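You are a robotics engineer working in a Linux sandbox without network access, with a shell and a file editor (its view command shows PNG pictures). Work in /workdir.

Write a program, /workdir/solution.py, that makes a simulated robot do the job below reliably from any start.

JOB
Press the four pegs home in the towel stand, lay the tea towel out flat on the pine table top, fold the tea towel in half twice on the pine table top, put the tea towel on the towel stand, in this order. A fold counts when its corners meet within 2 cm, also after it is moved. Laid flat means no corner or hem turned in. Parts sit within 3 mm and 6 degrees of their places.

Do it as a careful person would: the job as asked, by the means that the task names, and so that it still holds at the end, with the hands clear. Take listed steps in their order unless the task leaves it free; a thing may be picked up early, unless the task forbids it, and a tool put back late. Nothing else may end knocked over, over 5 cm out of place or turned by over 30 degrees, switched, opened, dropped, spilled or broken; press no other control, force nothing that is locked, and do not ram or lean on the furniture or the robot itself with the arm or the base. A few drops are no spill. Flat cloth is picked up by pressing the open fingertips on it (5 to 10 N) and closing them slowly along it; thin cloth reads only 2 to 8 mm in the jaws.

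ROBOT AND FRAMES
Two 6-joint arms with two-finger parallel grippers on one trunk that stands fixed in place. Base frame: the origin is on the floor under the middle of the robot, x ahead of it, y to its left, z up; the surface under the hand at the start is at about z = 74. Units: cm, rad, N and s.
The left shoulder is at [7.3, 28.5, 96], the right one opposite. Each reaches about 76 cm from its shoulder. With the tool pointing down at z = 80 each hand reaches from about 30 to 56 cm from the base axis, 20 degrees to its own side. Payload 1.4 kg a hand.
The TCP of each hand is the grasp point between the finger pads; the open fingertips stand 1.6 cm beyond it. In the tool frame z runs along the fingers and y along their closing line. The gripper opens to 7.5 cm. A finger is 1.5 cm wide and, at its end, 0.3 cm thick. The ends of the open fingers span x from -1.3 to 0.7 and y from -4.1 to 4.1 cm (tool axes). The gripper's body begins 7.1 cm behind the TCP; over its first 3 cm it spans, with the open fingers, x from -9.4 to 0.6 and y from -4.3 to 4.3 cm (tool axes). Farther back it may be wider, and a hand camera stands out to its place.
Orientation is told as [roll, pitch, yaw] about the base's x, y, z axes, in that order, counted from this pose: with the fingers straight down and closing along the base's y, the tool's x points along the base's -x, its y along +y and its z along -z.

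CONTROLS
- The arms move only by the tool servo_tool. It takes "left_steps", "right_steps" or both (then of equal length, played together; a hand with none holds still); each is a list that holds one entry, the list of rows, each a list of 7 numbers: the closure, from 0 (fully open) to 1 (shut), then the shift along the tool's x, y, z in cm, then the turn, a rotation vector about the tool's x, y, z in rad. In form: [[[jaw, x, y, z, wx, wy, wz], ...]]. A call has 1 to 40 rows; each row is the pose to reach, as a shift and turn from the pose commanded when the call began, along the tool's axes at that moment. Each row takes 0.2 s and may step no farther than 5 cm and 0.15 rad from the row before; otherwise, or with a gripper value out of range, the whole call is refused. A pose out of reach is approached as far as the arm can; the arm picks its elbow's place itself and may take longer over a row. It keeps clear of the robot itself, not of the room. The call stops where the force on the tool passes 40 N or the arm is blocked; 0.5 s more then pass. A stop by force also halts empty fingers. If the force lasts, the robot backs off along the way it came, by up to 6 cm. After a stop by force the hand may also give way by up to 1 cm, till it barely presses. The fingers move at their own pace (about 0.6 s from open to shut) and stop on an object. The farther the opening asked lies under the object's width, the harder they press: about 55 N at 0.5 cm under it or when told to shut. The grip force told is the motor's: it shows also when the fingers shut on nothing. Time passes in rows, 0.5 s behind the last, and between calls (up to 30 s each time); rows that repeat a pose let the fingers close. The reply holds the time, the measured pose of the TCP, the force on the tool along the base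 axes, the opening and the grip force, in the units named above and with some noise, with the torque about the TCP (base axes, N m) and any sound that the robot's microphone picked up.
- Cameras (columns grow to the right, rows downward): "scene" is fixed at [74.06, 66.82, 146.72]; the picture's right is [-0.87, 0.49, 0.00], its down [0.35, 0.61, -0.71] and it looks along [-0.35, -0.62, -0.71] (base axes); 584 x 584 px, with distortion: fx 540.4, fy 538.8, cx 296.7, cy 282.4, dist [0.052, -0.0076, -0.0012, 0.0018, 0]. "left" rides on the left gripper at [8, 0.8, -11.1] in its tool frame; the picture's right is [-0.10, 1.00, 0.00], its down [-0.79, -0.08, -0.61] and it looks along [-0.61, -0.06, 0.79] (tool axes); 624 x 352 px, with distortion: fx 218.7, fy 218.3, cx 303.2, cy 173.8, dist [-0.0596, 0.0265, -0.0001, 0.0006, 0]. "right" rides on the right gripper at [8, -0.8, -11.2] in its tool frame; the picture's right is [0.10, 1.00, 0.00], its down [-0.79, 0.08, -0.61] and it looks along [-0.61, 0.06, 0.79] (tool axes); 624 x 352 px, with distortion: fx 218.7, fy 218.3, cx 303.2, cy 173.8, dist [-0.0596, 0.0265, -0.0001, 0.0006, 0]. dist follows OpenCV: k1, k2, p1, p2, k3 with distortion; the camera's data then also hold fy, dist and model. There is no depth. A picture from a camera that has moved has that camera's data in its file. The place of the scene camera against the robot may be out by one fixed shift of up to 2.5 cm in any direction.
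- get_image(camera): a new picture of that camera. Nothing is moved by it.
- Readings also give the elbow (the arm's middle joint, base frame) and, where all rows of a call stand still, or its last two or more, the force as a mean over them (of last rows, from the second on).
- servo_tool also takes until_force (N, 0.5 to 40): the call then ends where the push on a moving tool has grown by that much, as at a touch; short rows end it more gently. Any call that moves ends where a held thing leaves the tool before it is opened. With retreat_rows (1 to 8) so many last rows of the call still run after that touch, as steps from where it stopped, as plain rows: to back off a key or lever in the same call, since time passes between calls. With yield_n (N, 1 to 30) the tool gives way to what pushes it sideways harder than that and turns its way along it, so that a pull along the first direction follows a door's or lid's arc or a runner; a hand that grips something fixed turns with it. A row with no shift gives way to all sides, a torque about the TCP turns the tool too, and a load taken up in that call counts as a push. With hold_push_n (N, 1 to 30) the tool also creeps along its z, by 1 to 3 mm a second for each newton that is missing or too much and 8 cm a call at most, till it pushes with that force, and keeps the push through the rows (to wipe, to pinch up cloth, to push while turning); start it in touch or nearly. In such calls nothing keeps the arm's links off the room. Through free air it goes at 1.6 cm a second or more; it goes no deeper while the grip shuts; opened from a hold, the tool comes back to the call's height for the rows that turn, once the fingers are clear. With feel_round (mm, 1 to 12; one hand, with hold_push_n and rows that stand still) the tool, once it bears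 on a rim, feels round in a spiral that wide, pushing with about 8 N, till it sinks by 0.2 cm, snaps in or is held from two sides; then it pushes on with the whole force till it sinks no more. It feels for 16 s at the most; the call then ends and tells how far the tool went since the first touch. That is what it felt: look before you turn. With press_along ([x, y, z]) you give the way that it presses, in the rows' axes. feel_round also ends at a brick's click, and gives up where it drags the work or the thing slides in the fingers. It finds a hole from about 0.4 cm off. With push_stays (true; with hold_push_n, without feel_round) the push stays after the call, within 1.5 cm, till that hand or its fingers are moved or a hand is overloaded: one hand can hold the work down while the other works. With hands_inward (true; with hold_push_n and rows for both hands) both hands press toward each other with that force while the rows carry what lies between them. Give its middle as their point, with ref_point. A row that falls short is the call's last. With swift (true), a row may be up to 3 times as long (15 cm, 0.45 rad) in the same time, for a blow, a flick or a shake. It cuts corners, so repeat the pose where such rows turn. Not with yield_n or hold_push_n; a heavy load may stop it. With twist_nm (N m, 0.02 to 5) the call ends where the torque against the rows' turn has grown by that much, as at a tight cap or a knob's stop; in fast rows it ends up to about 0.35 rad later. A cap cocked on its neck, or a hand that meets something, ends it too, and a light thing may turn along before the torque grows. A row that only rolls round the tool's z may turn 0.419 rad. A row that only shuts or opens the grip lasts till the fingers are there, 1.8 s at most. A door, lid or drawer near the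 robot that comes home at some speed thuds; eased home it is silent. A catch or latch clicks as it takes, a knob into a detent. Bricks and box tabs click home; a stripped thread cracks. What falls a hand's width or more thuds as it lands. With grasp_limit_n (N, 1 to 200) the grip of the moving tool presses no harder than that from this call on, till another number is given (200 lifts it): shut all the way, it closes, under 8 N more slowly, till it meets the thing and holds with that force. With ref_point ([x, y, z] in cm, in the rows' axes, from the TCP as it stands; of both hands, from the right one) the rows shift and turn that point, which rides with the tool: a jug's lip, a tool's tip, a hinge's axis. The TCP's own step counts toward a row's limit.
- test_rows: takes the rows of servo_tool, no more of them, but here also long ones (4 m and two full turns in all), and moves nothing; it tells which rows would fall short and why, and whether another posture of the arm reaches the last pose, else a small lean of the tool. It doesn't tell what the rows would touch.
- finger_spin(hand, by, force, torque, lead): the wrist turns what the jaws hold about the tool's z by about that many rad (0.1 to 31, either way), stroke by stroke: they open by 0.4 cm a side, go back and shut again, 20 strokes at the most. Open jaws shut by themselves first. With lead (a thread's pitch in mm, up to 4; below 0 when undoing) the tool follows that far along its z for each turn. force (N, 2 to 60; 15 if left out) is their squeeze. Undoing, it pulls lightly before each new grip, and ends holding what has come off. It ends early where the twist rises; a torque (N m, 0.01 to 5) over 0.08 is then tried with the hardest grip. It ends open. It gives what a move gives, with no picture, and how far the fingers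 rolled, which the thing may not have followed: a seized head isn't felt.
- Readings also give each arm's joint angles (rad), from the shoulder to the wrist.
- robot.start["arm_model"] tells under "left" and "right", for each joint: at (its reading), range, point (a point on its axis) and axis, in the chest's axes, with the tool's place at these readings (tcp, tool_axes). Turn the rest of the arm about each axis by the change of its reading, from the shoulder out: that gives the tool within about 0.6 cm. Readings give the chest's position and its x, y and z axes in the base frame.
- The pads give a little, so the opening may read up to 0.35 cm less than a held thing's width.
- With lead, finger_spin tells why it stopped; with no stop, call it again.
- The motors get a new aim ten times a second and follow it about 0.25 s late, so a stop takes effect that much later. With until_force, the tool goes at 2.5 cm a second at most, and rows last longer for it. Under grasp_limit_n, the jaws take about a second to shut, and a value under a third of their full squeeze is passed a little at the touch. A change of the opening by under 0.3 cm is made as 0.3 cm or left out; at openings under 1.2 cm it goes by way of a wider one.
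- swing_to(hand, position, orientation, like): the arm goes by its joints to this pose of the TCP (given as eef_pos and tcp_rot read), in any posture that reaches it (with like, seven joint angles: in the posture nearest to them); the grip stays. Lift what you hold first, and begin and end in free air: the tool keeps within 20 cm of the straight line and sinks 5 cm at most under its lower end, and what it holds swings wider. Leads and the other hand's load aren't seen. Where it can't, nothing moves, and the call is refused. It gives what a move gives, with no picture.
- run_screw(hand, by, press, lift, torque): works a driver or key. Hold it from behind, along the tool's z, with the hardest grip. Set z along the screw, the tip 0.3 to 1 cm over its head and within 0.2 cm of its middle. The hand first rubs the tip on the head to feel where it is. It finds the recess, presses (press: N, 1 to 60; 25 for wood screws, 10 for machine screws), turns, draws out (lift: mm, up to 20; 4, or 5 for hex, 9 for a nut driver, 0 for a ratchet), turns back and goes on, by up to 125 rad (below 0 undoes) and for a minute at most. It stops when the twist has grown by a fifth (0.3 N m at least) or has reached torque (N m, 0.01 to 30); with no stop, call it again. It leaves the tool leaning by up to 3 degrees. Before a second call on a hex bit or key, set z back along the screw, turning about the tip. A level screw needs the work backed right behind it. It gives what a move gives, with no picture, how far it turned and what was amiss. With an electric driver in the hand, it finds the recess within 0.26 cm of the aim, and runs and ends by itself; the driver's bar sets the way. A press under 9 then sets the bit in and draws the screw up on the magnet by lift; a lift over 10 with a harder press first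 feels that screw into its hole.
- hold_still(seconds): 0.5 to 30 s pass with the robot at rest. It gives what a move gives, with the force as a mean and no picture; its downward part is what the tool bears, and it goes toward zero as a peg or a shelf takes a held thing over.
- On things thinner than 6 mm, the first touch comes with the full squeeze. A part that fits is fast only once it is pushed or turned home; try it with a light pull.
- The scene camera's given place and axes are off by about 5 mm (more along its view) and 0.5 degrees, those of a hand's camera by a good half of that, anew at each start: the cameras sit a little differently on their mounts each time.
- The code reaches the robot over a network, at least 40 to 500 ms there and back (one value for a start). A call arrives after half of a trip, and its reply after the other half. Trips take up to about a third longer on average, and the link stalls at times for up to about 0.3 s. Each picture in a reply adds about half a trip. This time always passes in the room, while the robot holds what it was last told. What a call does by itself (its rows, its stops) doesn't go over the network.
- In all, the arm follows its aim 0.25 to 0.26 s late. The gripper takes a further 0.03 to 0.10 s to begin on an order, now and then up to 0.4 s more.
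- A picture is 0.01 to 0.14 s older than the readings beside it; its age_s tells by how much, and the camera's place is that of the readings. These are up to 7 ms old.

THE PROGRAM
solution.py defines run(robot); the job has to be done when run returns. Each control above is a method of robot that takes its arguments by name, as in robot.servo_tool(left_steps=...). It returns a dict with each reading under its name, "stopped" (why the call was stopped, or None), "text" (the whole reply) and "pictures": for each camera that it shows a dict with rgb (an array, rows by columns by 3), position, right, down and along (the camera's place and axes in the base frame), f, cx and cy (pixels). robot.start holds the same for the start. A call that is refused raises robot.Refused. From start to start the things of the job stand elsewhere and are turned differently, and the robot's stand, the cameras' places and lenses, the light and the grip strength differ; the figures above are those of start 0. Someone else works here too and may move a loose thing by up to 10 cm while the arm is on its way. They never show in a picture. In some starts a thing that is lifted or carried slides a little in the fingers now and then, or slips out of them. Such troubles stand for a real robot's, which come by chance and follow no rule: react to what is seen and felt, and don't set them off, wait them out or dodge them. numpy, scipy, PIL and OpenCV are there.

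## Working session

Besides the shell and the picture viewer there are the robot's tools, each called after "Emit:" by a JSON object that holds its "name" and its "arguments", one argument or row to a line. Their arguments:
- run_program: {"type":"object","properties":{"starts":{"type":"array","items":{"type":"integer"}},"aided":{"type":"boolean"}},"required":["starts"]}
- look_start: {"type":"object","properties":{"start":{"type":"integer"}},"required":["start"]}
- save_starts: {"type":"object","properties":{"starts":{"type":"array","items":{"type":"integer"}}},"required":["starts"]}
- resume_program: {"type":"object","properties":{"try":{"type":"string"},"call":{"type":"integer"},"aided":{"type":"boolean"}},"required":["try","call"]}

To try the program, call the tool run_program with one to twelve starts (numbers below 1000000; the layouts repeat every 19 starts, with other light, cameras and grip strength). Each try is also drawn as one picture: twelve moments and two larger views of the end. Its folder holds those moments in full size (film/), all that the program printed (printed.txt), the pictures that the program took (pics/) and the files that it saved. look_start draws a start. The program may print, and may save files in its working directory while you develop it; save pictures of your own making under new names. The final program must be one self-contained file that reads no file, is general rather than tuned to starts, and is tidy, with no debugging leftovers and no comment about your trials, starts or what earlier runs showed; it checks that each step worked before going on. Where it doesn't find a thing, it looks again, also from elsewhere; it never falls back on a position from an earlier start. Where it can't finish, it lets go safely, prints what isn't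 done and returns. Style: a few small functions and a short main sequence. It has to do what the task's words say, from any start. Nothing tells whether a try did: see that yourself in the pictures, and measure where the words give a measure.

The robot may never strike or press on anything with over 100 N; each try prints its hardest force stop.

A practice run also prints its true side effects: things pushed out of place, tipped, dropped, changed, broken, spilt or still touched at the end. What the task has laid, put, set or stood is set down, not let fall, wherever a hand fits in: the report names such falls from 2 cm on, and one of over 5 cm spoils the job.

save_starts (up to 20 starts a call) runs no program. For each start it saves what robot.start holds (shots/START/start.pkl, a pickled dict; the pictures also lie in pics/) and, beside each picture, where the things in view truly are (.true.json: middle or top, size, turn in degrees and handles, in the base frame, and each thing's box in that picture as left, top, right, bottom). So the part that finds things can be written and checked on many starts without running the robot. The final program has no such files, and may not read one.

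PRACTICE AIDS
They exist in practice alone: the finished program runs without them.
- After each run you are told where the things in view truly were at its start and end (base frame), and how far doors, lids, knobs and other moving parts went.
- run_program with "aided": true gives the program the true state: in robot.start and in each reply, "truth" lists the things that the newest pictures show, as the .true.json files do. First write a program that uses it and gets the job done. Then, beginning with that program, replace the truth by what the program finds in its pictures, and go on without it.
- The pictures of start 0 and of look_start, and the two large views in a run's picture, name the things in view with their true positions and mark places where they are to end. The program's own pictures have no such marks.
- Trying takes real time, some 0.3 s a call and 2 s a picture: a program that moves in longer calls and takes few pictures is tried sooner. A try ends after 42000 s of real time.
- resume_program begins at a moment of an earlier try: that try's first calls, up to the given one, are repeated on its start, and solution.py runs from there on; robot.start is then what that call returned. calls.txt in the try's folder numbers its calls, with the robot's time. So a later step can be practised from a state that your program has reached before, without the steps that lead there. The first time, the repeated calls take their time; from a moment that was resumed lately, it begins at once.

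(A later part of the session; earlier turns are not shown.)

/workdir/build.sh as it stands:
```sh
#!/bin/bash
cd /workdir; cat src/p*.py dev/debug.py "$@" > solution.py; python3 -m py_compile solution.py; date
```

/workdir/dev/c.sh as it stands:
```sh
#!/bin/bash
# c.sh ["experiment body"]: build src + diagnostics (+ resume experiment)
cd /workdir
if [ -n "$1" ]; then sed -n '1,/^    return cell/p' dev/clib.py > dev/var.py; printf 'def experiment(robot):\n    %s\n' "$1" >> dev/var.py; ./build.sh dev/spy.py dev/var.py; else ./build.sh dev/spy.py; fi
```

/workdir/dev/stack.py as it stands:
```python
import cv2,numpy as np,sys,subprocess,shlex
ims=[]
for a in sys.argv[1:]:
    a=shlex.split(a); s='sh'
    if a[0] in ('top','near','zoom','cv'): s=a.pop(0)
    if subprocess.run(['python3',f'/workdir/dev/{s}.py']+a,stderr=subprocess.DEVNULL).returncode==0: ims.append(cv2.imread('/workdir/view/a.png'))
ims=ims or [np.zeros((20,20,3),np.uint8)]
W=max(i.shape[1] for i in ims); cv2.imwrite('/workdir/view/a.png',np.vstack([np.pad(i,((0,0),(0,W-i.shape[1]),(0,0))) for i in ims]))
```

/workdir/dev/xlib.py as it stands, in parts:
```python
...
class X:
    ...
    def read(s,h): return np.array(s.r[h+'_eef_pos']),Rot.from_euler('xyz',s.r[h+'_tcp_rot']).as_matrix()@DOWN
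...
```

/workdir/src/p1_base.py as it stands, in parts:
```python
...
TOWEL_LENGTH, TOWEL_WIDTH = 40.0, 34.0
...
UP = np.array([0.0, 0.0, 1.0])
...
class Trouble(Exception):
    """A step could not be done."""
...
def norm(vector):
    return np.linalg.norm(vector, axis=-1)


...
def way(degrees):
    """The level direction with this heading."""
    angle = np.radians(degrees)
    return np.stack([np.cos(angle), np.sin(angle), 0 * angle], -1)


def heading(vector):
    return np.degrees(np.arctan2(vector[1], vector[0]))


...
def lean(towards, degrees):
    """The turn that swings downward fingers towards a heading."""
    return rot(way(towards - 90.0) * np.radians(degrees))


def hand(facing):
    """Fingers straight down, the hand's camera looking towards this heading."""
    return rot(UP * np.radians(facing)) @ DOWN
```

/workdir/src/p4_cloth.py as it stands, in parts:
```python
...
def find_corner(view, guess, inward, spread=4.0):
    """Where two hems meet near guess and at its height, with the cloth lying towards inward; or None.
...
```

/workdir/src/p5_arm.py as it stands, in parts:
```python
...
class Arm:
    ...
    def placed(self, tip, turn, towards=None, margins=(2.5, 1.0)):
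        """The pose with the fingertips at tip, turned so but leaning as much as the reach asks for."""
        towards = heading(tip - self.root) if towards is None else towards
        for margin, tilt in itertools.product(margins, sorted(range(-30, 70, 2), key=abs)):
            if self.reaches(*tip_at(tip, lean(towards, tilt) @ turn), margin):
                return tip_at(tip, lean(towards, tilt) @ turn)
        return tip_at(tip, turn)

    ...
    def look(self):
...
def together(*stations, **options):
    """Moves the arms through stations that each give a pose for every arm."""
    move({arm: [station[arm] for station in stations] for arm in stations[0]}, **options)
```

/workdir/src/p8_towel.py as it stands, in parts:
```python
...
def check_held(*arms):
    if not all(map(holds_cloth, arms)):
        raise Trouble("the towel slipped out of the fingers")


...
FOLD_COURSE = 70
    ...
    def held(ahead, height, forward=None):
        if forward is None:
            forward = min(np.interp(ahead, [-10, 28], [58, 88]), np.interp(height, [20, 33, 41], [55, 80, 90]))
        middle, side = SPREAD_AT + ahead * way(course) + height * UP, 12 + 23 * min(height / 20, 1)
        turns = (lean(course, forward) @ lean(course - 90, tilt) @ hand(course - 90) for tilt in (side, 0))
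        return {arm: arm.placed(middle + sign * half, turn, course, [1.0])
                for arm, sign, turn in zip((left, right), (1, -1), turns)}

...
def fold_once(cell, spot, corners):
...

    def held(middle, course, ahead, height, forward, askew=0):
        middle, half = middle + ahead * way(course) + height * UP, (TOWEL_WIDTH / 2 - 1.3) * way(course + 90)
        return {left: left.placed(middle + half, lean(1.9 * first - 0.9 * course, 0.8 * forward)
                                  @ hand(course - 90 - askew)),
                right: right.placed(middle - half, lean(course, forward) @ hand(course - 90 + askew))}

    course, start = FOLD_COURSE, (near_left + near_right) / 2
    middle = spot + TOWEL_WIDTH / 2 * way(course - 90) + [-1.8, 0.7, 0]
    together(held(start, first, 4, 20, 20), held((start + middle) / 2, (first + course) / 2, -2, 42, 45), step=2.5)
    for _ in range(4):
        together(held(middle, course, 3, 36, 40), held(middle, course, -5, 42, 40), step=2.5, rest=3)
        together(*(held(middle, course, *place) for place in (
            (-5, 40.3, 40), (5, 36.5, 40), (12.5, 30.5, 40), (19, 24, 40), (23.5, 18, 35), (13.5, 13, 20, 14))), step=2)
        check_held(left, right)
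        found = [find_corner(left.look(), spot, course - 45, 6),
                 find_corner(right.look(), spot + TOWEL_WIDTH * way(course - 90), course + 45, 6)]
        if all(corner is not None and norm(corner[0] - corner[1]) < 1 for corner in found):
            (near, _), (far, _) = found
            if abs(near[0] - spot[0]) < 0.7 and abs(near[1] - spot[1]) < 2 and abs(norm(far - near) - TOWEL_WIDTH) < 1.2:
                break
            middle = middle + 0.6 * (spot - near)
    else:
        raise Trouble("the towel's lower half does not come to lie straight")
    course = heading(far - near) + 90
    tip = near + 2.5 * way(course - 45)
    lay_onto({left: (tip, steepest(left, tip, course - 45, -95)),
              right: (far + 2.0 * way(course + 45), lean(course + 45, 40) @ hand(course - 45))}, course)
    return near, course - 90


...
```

```bash
cd /workdir && d=$(ls -d runs/* | tail -1); echo $d; cut -c1-250 $d/data.jsonl; cat $d/log.txt | cut -c1-200 | tail -20
```

```text
runs/067_start0
{"kind": "edge", "n": 1, "c": 3, "x": 29.43}
{"kind": "tray", "n": 1, "c": 3, "off": [0.02, -0.05, 0.4]}
{"kind": "spot", "n": 2, "c": 5, "spot": [26.83, -8.57, 74.0], "stand": [47.98, 27.25, -3.52]}
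{"kind": "corner", "n": 4, "c": 9, "which": "A", "inward": -51, "found": [43.81, -16.31], "tip": [0.02, 0.33], "true": [[0.1, 0.3, 0.1]]}
{"kind": "pinch", "n": 7, "c": 17, "side": "left", "w": 0.0, "jaws": [[1.41, -1.19, 0.37]], "at": [[-1.55, -0.66, -0.69]], "roll": 2.6, "tilt": -37, "open": 3.74}
{"kind": "corner", "n": 8, "c": 20, "which": "A", "inward": -51, "found": [43.68, -16.78], "tip": [-0.58, 0.47], "true": [[-0.58, 0.37, 0.4]]}
{"kind": "pinch", "n": 11, "c": 28, "side": "left", "w": 0.15, "jaws": [[1.02, -0.07, -0.4]], "at": [[-1.65, -0.87, -0.43]], "roll": 2.9, "tilt": -37, "open": 4.0}
{"kind": "corner", "n": 12, "c": 30, "which": "B", "inward": 44, "found": [45.55, -40.74], "tip": [0.3, -0.05], "true": [[0.42, -0.07, 0.1]]}
{"kind": "pinch", "n": 15, "c": 37, "side": "right", "w": 0.14, "jaws": [[-0.45, -0.04, -0.74]], "at": [[0.24, -0.01, 0.13]], "roll": 2.4, "tilt": 1, "open": 3.43}
{"kind": "flat", "n": 18, "c": 48, "ok": true, "seen": [32.17, 40.52, 34.59, 39.0], "area": 0.95, "open": 0.99, "top": 1.7, "sides": [33.3, 38.3, 33.73, 38.71], "z": [0.8, 0.4, 0.1, 0.1]}
{"kind": "corner", "n": 19, "c": 50, "which": "A", "inward": -33, "found": [41.69, -6.01], "tip": [-0.07, 0.45], "true": [[-0.26, 1.16, 0.8]]}
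{"kind": "pinch", "n": 22, "c": 57, "side": "left", "w": 0.15, "jaws": [[-0.22, -0.41, -1.03]], "at": [[-1.09, -1.51, -0.26]], "roll": 2.8, "tilt": -3, "open": 3.46}
{"kind": "corner", "n": 23, "c": 60, "which": "B", "inward": 57, "found": [46.78, -36.88], "tip": [0.46, -0.21], "true": [[0.58, -0.02, 0.4]]}
{"kind": "pinch", "n": 26, "c": 67, "side": "right", "w": 0.13, "jaws": [[-0.35, -0.04, -0.81]], "at": [[0.23, -0.09, 0.22]], "roll": 2.6, "tilt": 1, "open": 3.43}
{"kind": "corner", "n": 27, "c": 71, "which": "D", "inward": 25, "found": [25.93, -7.2], "tip": [0.76, 0.43], "true": [[0.81, -1.04, -3.6]]}
{"kind": "corner", "n": 28, "c": 72, "which": "C", "inward": 115, "found": null, "tip": null, "true": [[2.3, 0.67, 0.1]]}
{"kind": "corner", "n": 29, "c": 75, "which": "D", "inward": 25, "found": [26.07, -8.37], "tip": [1.28, -0.21], "true": [[1.4, 0.08, -3.7]]}
{"kind": "corner", "n": 30, "c": 76, "which": "C", "inward": 115, "found": null, "tip": null, "true": [[2.38, 0.85, 0.2]]}
{"kind": "corner", "n": 31, "c": 79, "which": "D", "inward": 25, "found": [26.06, -8.92], "tip": [1.42, -0.1], "true": [[1.55, 0.41, -3.8]]}
{"kind": "corner", "n": 32, "c": 80, "which": "C", "inward": 115, "found": null, "tip": null, "true": [[2.29, 0.89, 0.2]]}
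{"kind": "corner", "n": 33, "c": 83, "which": "D", "inward": 25, "found": [26.13, -9.1], "tip": [1.44, -0.09], "true": [[1.57, 0.59, -3.7]]}
{"kind": "corner", "n": 34, "c": 84, "which": "C", "inward": 115, "found": null, "tip": null, "true": [[2.25, 0.8, 0.2]]}
 408.9 c84 p34 Traceback (most recent call last):
  File "solution.py", line 1175, in run
    (experiment if 'experiment' in globals() else _run)(Spy(robot))
    ~~~~~~~~~~~~~~~~~~~~~~~~~~~~~~~~~~~~~~~~~~~~~~~~~~~^^^^^^^^^^^^
  File "solution.py", line 1263, in experiment
    cell = resumed(robot, 0); towel_stages(cell)
                              ~~~~~~~~~~~~^^^^^^
  File "solution.py", line 1128, in towel_stages
    corner, course = fold_once(cell, spot, lay_flat(cell))
                     ~~~~~~~~~^^^^^^^^^^^^^^^^^^^^^^^^^^^^
  File "solution.py", line 1047, in fold_once
    raise Trouble("the towel's lower half does not come to lie straight")
<run_path>.Trouble: the towel's lower half does not come to lie straight
```

```bash
cd /workdir && cat dev/cv.py dev/sh.py | head -60; python3 dev/stack.py "067 27,28,33,34 340 full" "cv 067 19,23,27,28,33,34 220 8"
```

```text
# cv.py RUN ns size [radius]: corner looks, rectified about the corner (x up, y left); green truth, blue found
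exec(open('/workdir/dev/dv.py').read())
size=int(sys.argv[3]); rad=float(sys.argv[4]) if len(sys.argv)>4 else 7; T=[]
items=[(r,int(n)) for r in sys.argv[1].split(',') for n in sys.argv[2].split(',')] if sys.argv[2]!='-' else [(x.split(':')[0],int(x.split(':')[1])) for x in sys.argv[1].split(',')]
for r,n in items:
    v=saved(r,n); J=[json.loads(l) for l in open(rundir(r)+'/data.jsonl')]; j=[x for x in J if x['n']==n and x['kind']=='corner']
    c=np.array([t for t in v.truth if t['name']=='tea towel'][0]['own_corners'])
    if j and j[0]['found']: o=np.array(j[0]['found']+[74.])
    else: o=at(c[norm(c-v.pose[0]).argmin()],74)
    s=np.linspace(rad,-rad,size); G=o+np.stack([s[:,None]+0*s,s[None]+0*s[:,None],0*s[None]*s[:,None]],-1)
    im=np.nan_to_num(sample(v.rgb,v.project(G))).astype(np.uint8); hid=np.nan_to_num(sample(v.hidden.astype(np.float32),v.project(G)))>0.5; im[hid]=im[hid]//2
    px=lambda p:tuple(int(x) for x in ((rad-(p-o)[1::-1])/2/rad*size*16))
    for k in range(4): cv2.circle(im,px(v.slide(c[k],74)),30,(0,255,0),-1,cv2.LINE_AA,4); cv2.putText(im,'ABCD'[k],tuple(x//16+3 for x in px(v.slide(c[k],74))),0,0.35,(0,200,0))
    if j and j[0]['found']: cv2.circle(im,px(o),30,(0,60,255),-1,cv2.LINE_AA,4)
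    cv2.putText(im,r[-4:]+':'+v.name[:5],(3,13),0,0.42,(0,90,255),1,cv2.LINE_AA); T.append(im)
show(T,min(len(T),1200//size))
# sh.py RUN n,n,a-b [size] [fit|hand|full|table] [cols]
exec(open('/workdir/dev/dv.py').read())
r=sys.argv[1]; ns=[]
for p in sys.argv[2].split(','): a=list(map(int,p.split('-'))); ns+=range(a[0],a[-1]+1)
size=int(sys.argv[3]) if len(sys.argv)>3 else 200; mode=sys.argv[4] if len(sys.argv)>4 else 'fit'
try: F=pickle.load(open(rundir(r)+'/fits.pk','rb'))
except Exception: F=[]
T=[]
for n in [n for n in ns if glob.glob(f"{rundir(r)}/v{n:03d}_*")]:
    v=saved(r,n); f=[x for x in F if x[0]==n]; lab=v.name[:5]+' '+' '.join('%.2f'%x[2] for x in f[-2:]); uv=[x[1] for x in f[-4:]]
    if mode in ('hand','table','tip','full') and v.truth: uv=uv+[v.project(np.array(t['own_corners'])) for t in v.truth if t['name']=='tea towel']
    if mode=='tip' and 'scene' not in v.name:
        p,Rr=v.pose; uv=uv+[v.project(p+np.array([[x,y*v.width/2,1.6] for x in (-1.3,0.7) for y in (-1,1)])@Rr.T)]
    if 'scene' in v.name:
        P=v.project(np.array([[x,y,z] for x in (32,82) for y in ((-44,8) if mode!='full' else (-44,55)) for z in (74,84)],float)); P=np.clip(P,0,584); box=(*((P.min(0)+P.max(0))/2),(P.max(0)-P.min(0)).max()/2)
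    else: box=(303,176,312) if mode=='full' else (303,150,150) if mode=='table' else (310,120,45) if mode=='tip' else (310,130,80)
    T.append(tile2(v,uv[-1:] if mode=='fit' else uv,lab,size,None if mode=='fit' and f else box))
show(T,int(sys.argv[5]) if len(sys.argv)>5 else min(len(T),1200//size))
```

View /workdir/view/a.png

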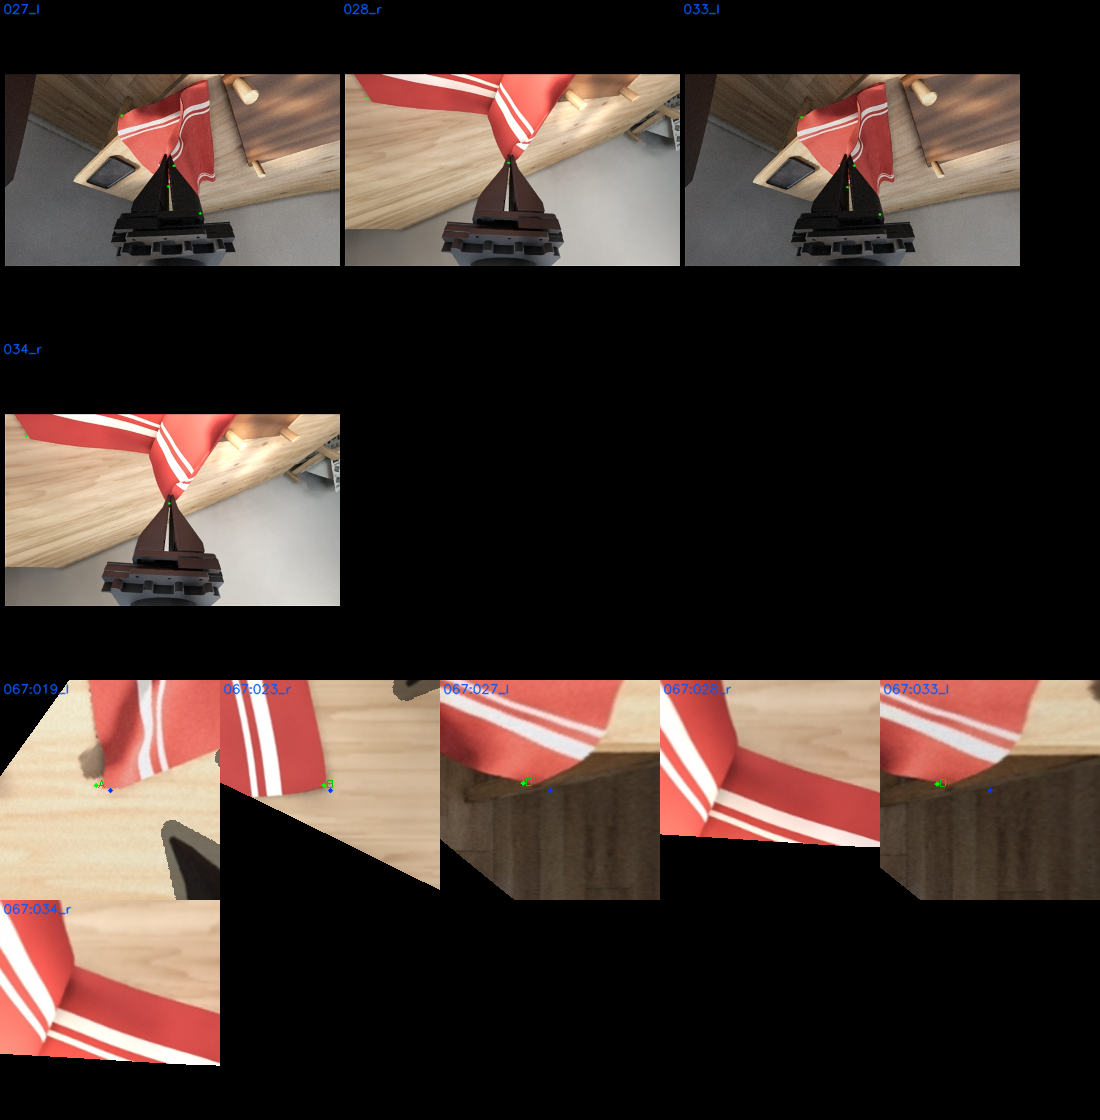

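```bash
cd /workdir && python3 - <<'E'
import re
s=open('src/p8_towel.py').read()
a=s.index("    def held(middle, course, ahead, height, forward, askew=0):"); b=s.index("    course = heading(far - near) + 90")
s=s[:a]+'''    def held(middle, course, ahead, height, forward, askew=0):
        middle, half = middle + ahead * way(course) + height * UP, (TOWEL_WIDTH / 2 - 1.3) * way(course + 90)
        return {left: left.placed(middle + half, lean(1.9 * first - 0.9 * course, 0.8 * forward)
                                  @ hand(course - 90 - askew)),
                right: right.placed(middle - half, lean(course, forward) @ hand(course - 90))}

    course, start = FOLD_COURSE, (near_left + near_right) / 2
    middle = spot + TOWEL_WIDTH / 2 * way(course - 90)
    together(held(start, first, 4, 20, 20), held((start + middle) / 2, (first + course) / 2, -2, 42, 45), step=2.5)
    for _ in range(6):
        together(held(middle, course, 3, 36, 40), held(middle, course, -5, 42, 40), step=2.5, rest=3)
        together(*(held(middle, course, *place) for place in (
            (-5, 40.3, 40), (5, 36.5, 40), (12.5, 30.5, 40), (19, 24, 40), (23.5, 18, 35), (13, 13, 5, 14))), step=2)
        check_held(left, right)
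        found = [find_corner(left.look(), spot, course - 45, 6),
                 find_corner(right.look(), spot + TOWEL_WIDTH * way(course - 90), course + 45, 6)]
        if None in found:
            continue
        (near, tip), (far, _) = found
        miss = spot - near
        if norm(tip - near) > 0.9 or norm(far - near) < TOWEL_WIDTH - 1.3:
            miss[0] = max(miss[0], 0) + 1
        elif abs(miss[0]) < 0.5 and abs(miss[1]) < 2:
            break
        middle = middle + 0.8 * miss
    else:
        raise Trouble("the towel's lower half does not come to lie straight")
'''+s[b:]
open('src/p8_towel.py','w').write(s)
E
dev/c.sh "cell = resumed(robot, 0); towel_stages(cell)"; cat > dev/dj.py <<'E'
# dj.py RUN [kinds] [from n]: compact data.jsonl
import sys,glob,json
kinds=sys.argv[2].split(',') if len(sys.argv)>2 and sys.argv[2]!='all' else None; n0=int(sys.argv[3]) if len(sys.argv)>3 else 0
for d in sorted(glob.glob('/workdir/runs/'+sys.argv[1]+('*' if '_' not in sys.argv[1] else '')),key=lambda x:int(x.split('start')[-1])):
    try: L=[json.loads(l) for l in open(d+'/data.jsonl')]
    except Exception: continue
    def f(v):
        if isinstance(v,list): return '['+' '.join(map(f,v))+']'
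        return '%.1f'%v if isinstance(v,float) and abs(v)>=1 or isinstance(v,float) and v==round(v,1) else ('%.2f'%v if isinstance(v,float) else str(v))
    def g(v): return '['+' '.join(map(g,v))+']' if isinstance(v,list) else ('%.1f'%v if isinstance(v,float) else str(v))
    for j in L:
        if (kinds is None or j['kind'] in kinds) and j['n']>=n0:
            print(d.split('start')[-1],j['kind'],f"n{j['n']} c{j['c']}",' '.join(k+' '+(g(v) if isinstance(v,list) else f(v)) for k,v in j.items() if k not in('kind','n','c')))
E
```

```text
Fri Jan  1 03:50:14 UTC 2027
```

Emit:
{"name": "resume_program", "arguments": {
  "try": "019_start0",
  "call": 180,
  "aided": true
}}

```text
start 0: the program ran to its end; ended at 478 s after 142 calls; force stops 0; side effects: none; picture: runs/068_start0/film.png
truly, at the start (base frame, cm): towel stand middle [47.8, 27.0, 74.8], turned -93.0 degrees; pine peg middle [35.9, -19.9, 77.4], turned -88.0 degrees; pine peg middle [36.2, -25.0, 77.4], turned -88.0 degrees; pine peg middle [36.4, -30.2, 77.4], turned -88.0 degrees; pine peg middle [36.6, -35.4, 77.4], turned -88.0 degrees; tea towel middle [58.4, -30.1, 75.2], its own corners [[44.1, -16.2, 74.1], [46.0, -40.5, 74.1], [71.2, -42.8, 74.1], [70.9, -19.5, 74.1]], 48% lying open; pine table top top [69.5, 40.0, 74.0], turned -90.0 degrees; towel stand top [47.8, 27.0, 75.7], turned -93.0 degrees; peg tray middle [36.3, -27.6, 74.6], turned -88.0 degrees
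truly, at the end (base frame, cm): towel stand middle [47.9, 27.0, 74.8], turned -94.0 degrees; pine peg middle [59.3, 14.1, 77.5], turned -38.0 degrees; pine peg middle [34.9, 15.6, 77.5], turned -42.0 degrees; pine peg middle [60.8, 38.5, 77.5], turned 0.0 degrees; pine peg middle [36.4, 40.0, 77.5], turned 28.0 degrees; tea towel middle [48.0, 28.8, 76.4], its own corners [[37.0, 27.0, 77.2], [38.5, 29.4, 75.8], [35.9, 29.0, 76.0], [37.5, 27.7, 76.7]], 27% lying open; pine table top top [69.5, 40.0, 74.0], turned -90.0 degrees; towel stand top [47.9, 27.0, 75.7], turned -94.0 degrees; peg tray middle [36.3, -27.7, 74.6], turned -88.0 degrees
real s 715
```

```bash
cd /workdir && d=$(ls -d runs/* | tail -1); python3 dev/dj.py 068 all 8; cat $d/log.txt | cut -c1-200 | grep -v '^    ' | tail -12
```

```text
0 corner n8 c19 which B inward 44 found [45.6 -40.7] tip [0.3 0.0] true [[0.5 -0.1 0.1]]
0 pinch n11 c26 side right w 0.15 jaws [[-0.4 0.0 -0.7]] at [[0.3 -0.0 0.1]] roll 2.6 tilt 1 open 3.4
0 flat n14 c37 ok True seen [32.9 39.9 34.2 38.5] area 0.95 open 1.0 top 1.3 sides [33.5 39.9 34.1 38.8] z [0.5 0.4 0.1 0.1]
0 corner n15 c39 which A inward -32 found [41.4 -5.7] tip [0.0 0.4] true [[-0.3 1.0 0.5]]
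0 pinch n18 c46 side left w 0.17 jaws [[0.4 -0.2 -0.1]] at [[-0.8 -1.2 0.3]] roll 2.5 tilt 0 open 3.4
0 corner n19 c49 which B inward 58 found [46.8 -36.6] tip [0.5 -0.1] true [[0.6 0.0 0.4]]
0 pinch n22 c56 side right w 0.14 jaws [[-0.4 -0.1 -0.9]] at [[0.2 0.1 0.3]] roll 2.6 tilt 1 open 3.4
0 corner n23 c60 which D inward 25 found [27.4 -10.5] tip [0.4 -0.2] true [[0.9 0.5 0.0]]
0 corner n24 c61 which C inward 115 found [60.8 -20.1] tip [0.2 0.1] true [[0.3 0.4 0.1]]
0 corner n25 c64 which D inward 25 found [26.5 -10.1] tip [0.6 0.1] true [[1.1 0.5 -0.5]]
0 corner n26 c65 which C inward 115 found [60.1 -19.4] tip [0.2 0.1] true [[0.4 0.4 0.1]]
0 fold1 n29 c84 AD [0.2 -0.5 1.1] BC [0.9 0.8 1.2] D [27.5 -10.4 -0.4] course 74.5
0 corner n30 c87 which AD inward 30 found [27.1 -10.1] tip [0.2 -0.3] true [[0.7 -0.6 0.7] [0.2 -0.5 -0.4]]
0 face n33 c97 side right w 0.81 jaws [[0.8 -0.0 -1.8] [0.3 0.3 -1.6]] at [[-0.5 2.1 0.5] [-0.4 2.6 -0.6]] roll -34.1 tilt 0 open 7.1
0 corner n34 c100 which K inward -50 found [31.6 7.2] tip [0.4 -0.1] true [[-0.2 0.4 1.2]]
0 pinch n37 c107 side left w 0.18 jaws [] at [] roll -2.6 tilt -2 open 3.4
0 corner n38 c111 which BC inward 31 found [27.2 -9.1] tip [-0.4 -0.4] true [[0.3 0.1 -1.5] [-0.9 0.4 -0.9]]
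0 corner n39 c112 which K inward -59 found [29.7 7.8] tip [0.6 0.4] true [[0.2 0.7 1.7]]
0 fold2 n42 c121 miss [[2.0 -0.8 3.0] [0.5 0.2 -0.1] [-0.5 -0.2 0.1] [2.2 -0.3 2.9]] worst 3.9 S [26.1 -8.6 -2.0] course -8.3 rim [[41.5 -14.7] [46.1 4.9] [29.6 8.7] [25.5 -8.7]]
0 corner n44 c126 which ABCD inward 37 found [24.9 -9.9] tip [0.7 0.4] true [[2.6 -1.5 1.0] [2.3 0.2 -2.2] [1.2 0.6 -1.9] [3.1 -1.4 0.8]]
0 face n47 c135 side left w 0.48 jaws [[-0.5 0.2 -1.7] [1.8 -0.2 1.0] [0.8 -0.1 -0.1] [0.2 0.1 -0.9]] at [[0.6 -0.3 0.9] [-0.9 -1.2 -2.3] [-0.9 -2.4 -2.0] [0.3 0.1 0.7]] roll 34.3 tilt 0 open 7.2
0 end n48 c142 miss [[-0.1 -1.3 0.8] [1.2 1.2 -0.6] [-1.4 0.6 -0.4] [0.3 -0.6 0.3]] worst 3.2 centre [0.0 1.6 0.7] open 0.27
 385.0 c91 p30   !! servo_tool None stopped in row 9 (right hand): the arm was blocked (arm near the robot's body); the commanded pose is now the measured one
```

```bash
cd /workdir && python3 dev/stack.py "cv 068 15,25,30,34,38,39,44 170 7" "068 28,29,38,41,42,44 200 table" "068 27,40,43,48 300 table"
```

```text
(no output)
```

View /workdir/view/a.png

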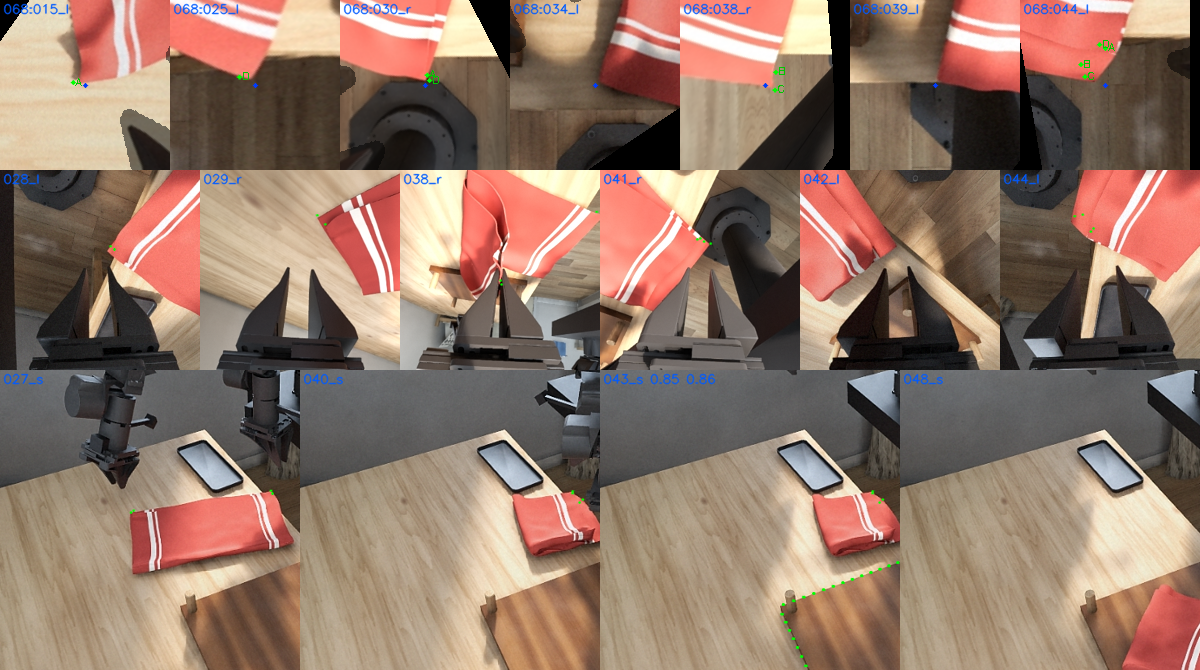

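```bash
cd /workdir && cp -r src dev/src_068 && grep -n -A14 "def slide\|def spin\|def drag" dev/flib.py dev/glib.py dev/klib.py | cut -c1-200 | head -50
```

```text
dev/flib.py:49:def drag_on(cell, t, inset=4.0, h=7, show=True):
dev/flib.py-50-    L = cell.left; cell.scene(); c = corners(); o = outline(); S = c.mean(0)
dev/flib.py-51-    K, K2 = vertex(S + 20 * way(t + 90)), vertex(S + 20 * way(t + 90) - 17 * way(t)); t = heading(K - K2); p = (K + K2) / 2
dev/flib.py-52-    L.move(reach(L, at(p, 86), hand(t)))
dev/flib.py-53-    n = grab(cell, {L: lambda k: pinch_pose(L, p, t - 90, t, inset + 0.3 * k, 1.2)})
dev/flib.py-54-    c0 = c; c = state(cell, 'gripped', L); rec(kind='grip4', n_try=n, w=L.width(), before=spread(c0), after=spread(c))
dev/flib.py-55-    T = truth('towel stand')[0]; yaw = (T['yaw'] + 45) % 90 - 45; C = at(T['centre'], 74)
dev/flib.py-56-    def one(d, h, t=yaw): return {L: reach(L, C + d * way(yaw + 90) + h * UP, lean(yaw + 90, 20) @ hand(t))}
dev/flib.py-57-    go(one(-16, h, (t + yaw) / 2), one(-9, h), step=1.5)
dev/flib.py-58-    if show: state(cell, 'gate')
dev/flib.py-59-    go(one(0, h), step=1.5)
dev/flib.py-60-    if show: state(cell, 'half')
dev/flib.py-61-    go(one(5, 6), one(8.5, 3.3), step=1.5)
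dev/flib.py-62-    if show: state(cell, 'there')
dev/flib.py-63-    let_go([L], 0.55); cell.park(L); c = state(cell, 'stand')
--
dev/flib.py:113:def spin(cell, to=80, Q=(47, -4.5)):
dev/flib.py-114-    R = cell.right; c0 = corners(); P = outline().mean(0); P[2] = 74; Q = at(Q, 74); turn = to - heading(c0.mean(0) - P); out = heading(Q - R.root)
dev/flib.py-115-    if norm((P - R.root)[:2]) > 48.3:
dev/flib.py-116-        f = heading(P - R.root); rub(R, [reach(R, P, hand(f), 1.5), reach(R, Q, hand(f), 1.0)])
dev/flib.py-117-        c = state(cell, 'slid'); P = at(outline().mean(0), 74); log(outline())
dev/flib.py-118-        P = Q
dev/flib.py-119-    rub(R, [(P + (Q - P) * s + FINGER * UP, hand(out + (s - 0.5) * turn)) for s in np.linspace(0, 1, 5)])
dev/flib.py-120-    cell.park(R); c = state(cell, 'spun'); log(outline()); P = at(outline().mean(0), 74)
dev/flib.py-121-    rec(kind='spin', turn=turn, got=heading(c.mean(0) - P), P=P[:2], before=spread(c0), after=spread(c))
dev/flib.py:122:def drag_corner(cell, inset=2.9, h=8, fl=25, show=True):
dev/flib.py-123-    L = cell.left; cell.scene(); c = corners(); P = at(outline().mean(0), 74); t = heading(c.mean(0) - P); w = way(t)
dev/flib.py-124-    p = c.mean(0); extra = (c @ w).max() - (c @ w).min(); p = p + w * ((c @ w).max() - p @ w)
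dev/flib.py-125-    L.move(reach(L, at(p, 86), hand(t - 90)))
dev/flib.py-126-    n = grab(cell, {L: lambda k: pinch_pose(L, p, t + 180, t - 90, inset + 0.6 * extra + 0.3 * k, 0.8)})
dev/flib.py-127-    c0 = c; c = state(cell, 'gripped', L); rec(kind='grip4', n_try=n, w=L.width(), extra=extra, rel=rel(c, tipof(L), t))
dev/flib.py-128-    T = truth('towel stand')[0]; yaw = (T['yaw'] + 45) % 90 - 45; C = at(T['centre'], 74)
dev/flib.py-129-    def one(d, h, f=10, a=yaw + 90): return {L: reach(L, C + d * way(yaw + 90) + h * UP, lean(a + 180, f) @ hand(a - 90))}
dev/flib.py-130-    go(one(-14, h, 10, (t + yaw + 90) / 2), one(-4, h + 2), step=1.5)
dev/flib.py-131-    if show: state(cell, 'gate')
dev/flib.py-132-    go(one(4, h + 1), step=1.5)
dev/flib.py-133-    if show: state(cell, 'half')
dev/flib.py-134-    go(one(8, 6, fl), one(10.5, 3.5, fl), step=1.5); tip = tipof(L)
dev/flib.py-135-    if show: state(cell, 'there')
dev/flib.py-136-    let_go([L], 0.55); L.look(); cell.park(L); c = state(cell, 'stand')
--
dev/flib.py:139:def drag_ridge(cell, near=1.5, wide=5.5, h=8, show=True):
dev/flib.py-140-    L = cell.left; cell.scene(); c = corners(); P = at(outline().mean(0), 74); t = heading(c.mean(0) - P); w = way(t)
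dev/flib.py-141-    p = c.mean(0); p = p + w * ((c @ w).min() - p @ w) - near * w
dev/flib.py-142-    L.move(reach(L, at(p, 86), hand(t - 90)))
dev/flib.py-143-    n = grab(cell, {L: lambda k: pinch_pose(L, p, t + 180, t - 90, wide, 0, bias=0)})
dev/flib.py-144-    c0 = c; c = state(cell, 'gripped', L); rec(kind='grip4', n_try=n, w=L.width(), rel=rel(c, tipof(L), t))
dev/flib.py-145-    T = truth('towel stand')[0]; yaw = (T['yaw'] + 45) % 90 - 45; C = at(T['centre'], 74)
dev/flib.py-146-    def one(d, h, f=0, a=yaw + 90): return {L: reach(L, C + d * way(yaw + 90) + h * UP, lean(a + 180, f) @ hand(a - 90))}
dev/flib.py-147-    go(one(-14, h, 0, (t + yaw + 90) / 2), one(-4, h + 1), step=1.5)
```

```bash
cd /workdir && grep -n -A12 "def rub" dev/flib.py | cut -c1-220 | head -16; grep -h '"spin"' runs/039*/data.jsonl | cut -c1-200
```

```text
107:def rub(arm, poses, force=5):
108-    p, T = poses[0]
109-    arm.move((at(p, 86), T), (p + 4.5 * UP, T), jaw=0.0)
110-    arm.move((p + 1.2 * UP, T), arm.pressing(p + 0.2 * UP, T, force), step=1.2)
111-    arm.move(*[arm.pressing(p + 0.2 * UP, T, force) for p, T in poses[1:]], step=1.0)
112-    p, T = poses[-1]; arm.move((p + 6 * UP, T), step=2)
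113-def spin(cell, to=80, Q=(47, -4.5)):
114-    R = cell.right; c0 = corners(); P = outline().mean(0); P[2] = 74; Q = at(Q, 74); turn = to - heading(c0.mean(0) - P); out = heading(Q - R.root)
115-    if norm((P - R.root)[:2]) > 48.3:
116-        f = heading(P - R.root); rub(R, [reach(R, P, hand(f), 1.5), reach(R, Q, hand(f), 1.0)])
117-        c = state(cell, 'slid'); P = at(outline().mean(0), 74); log(outline())
118-        P = Q
119-    rub(R, [(P + (Q - P) * s + FINGER * UP, hand(out + (s - 0.5) * turn)) for s in np.linspace(0, 1, 5)])
{"kind": "spin", "turn": 160.92, "got": 76.21, "P": [45.75, -5.62], "before": 5.22, "after": 5.19, "n": 24}
```

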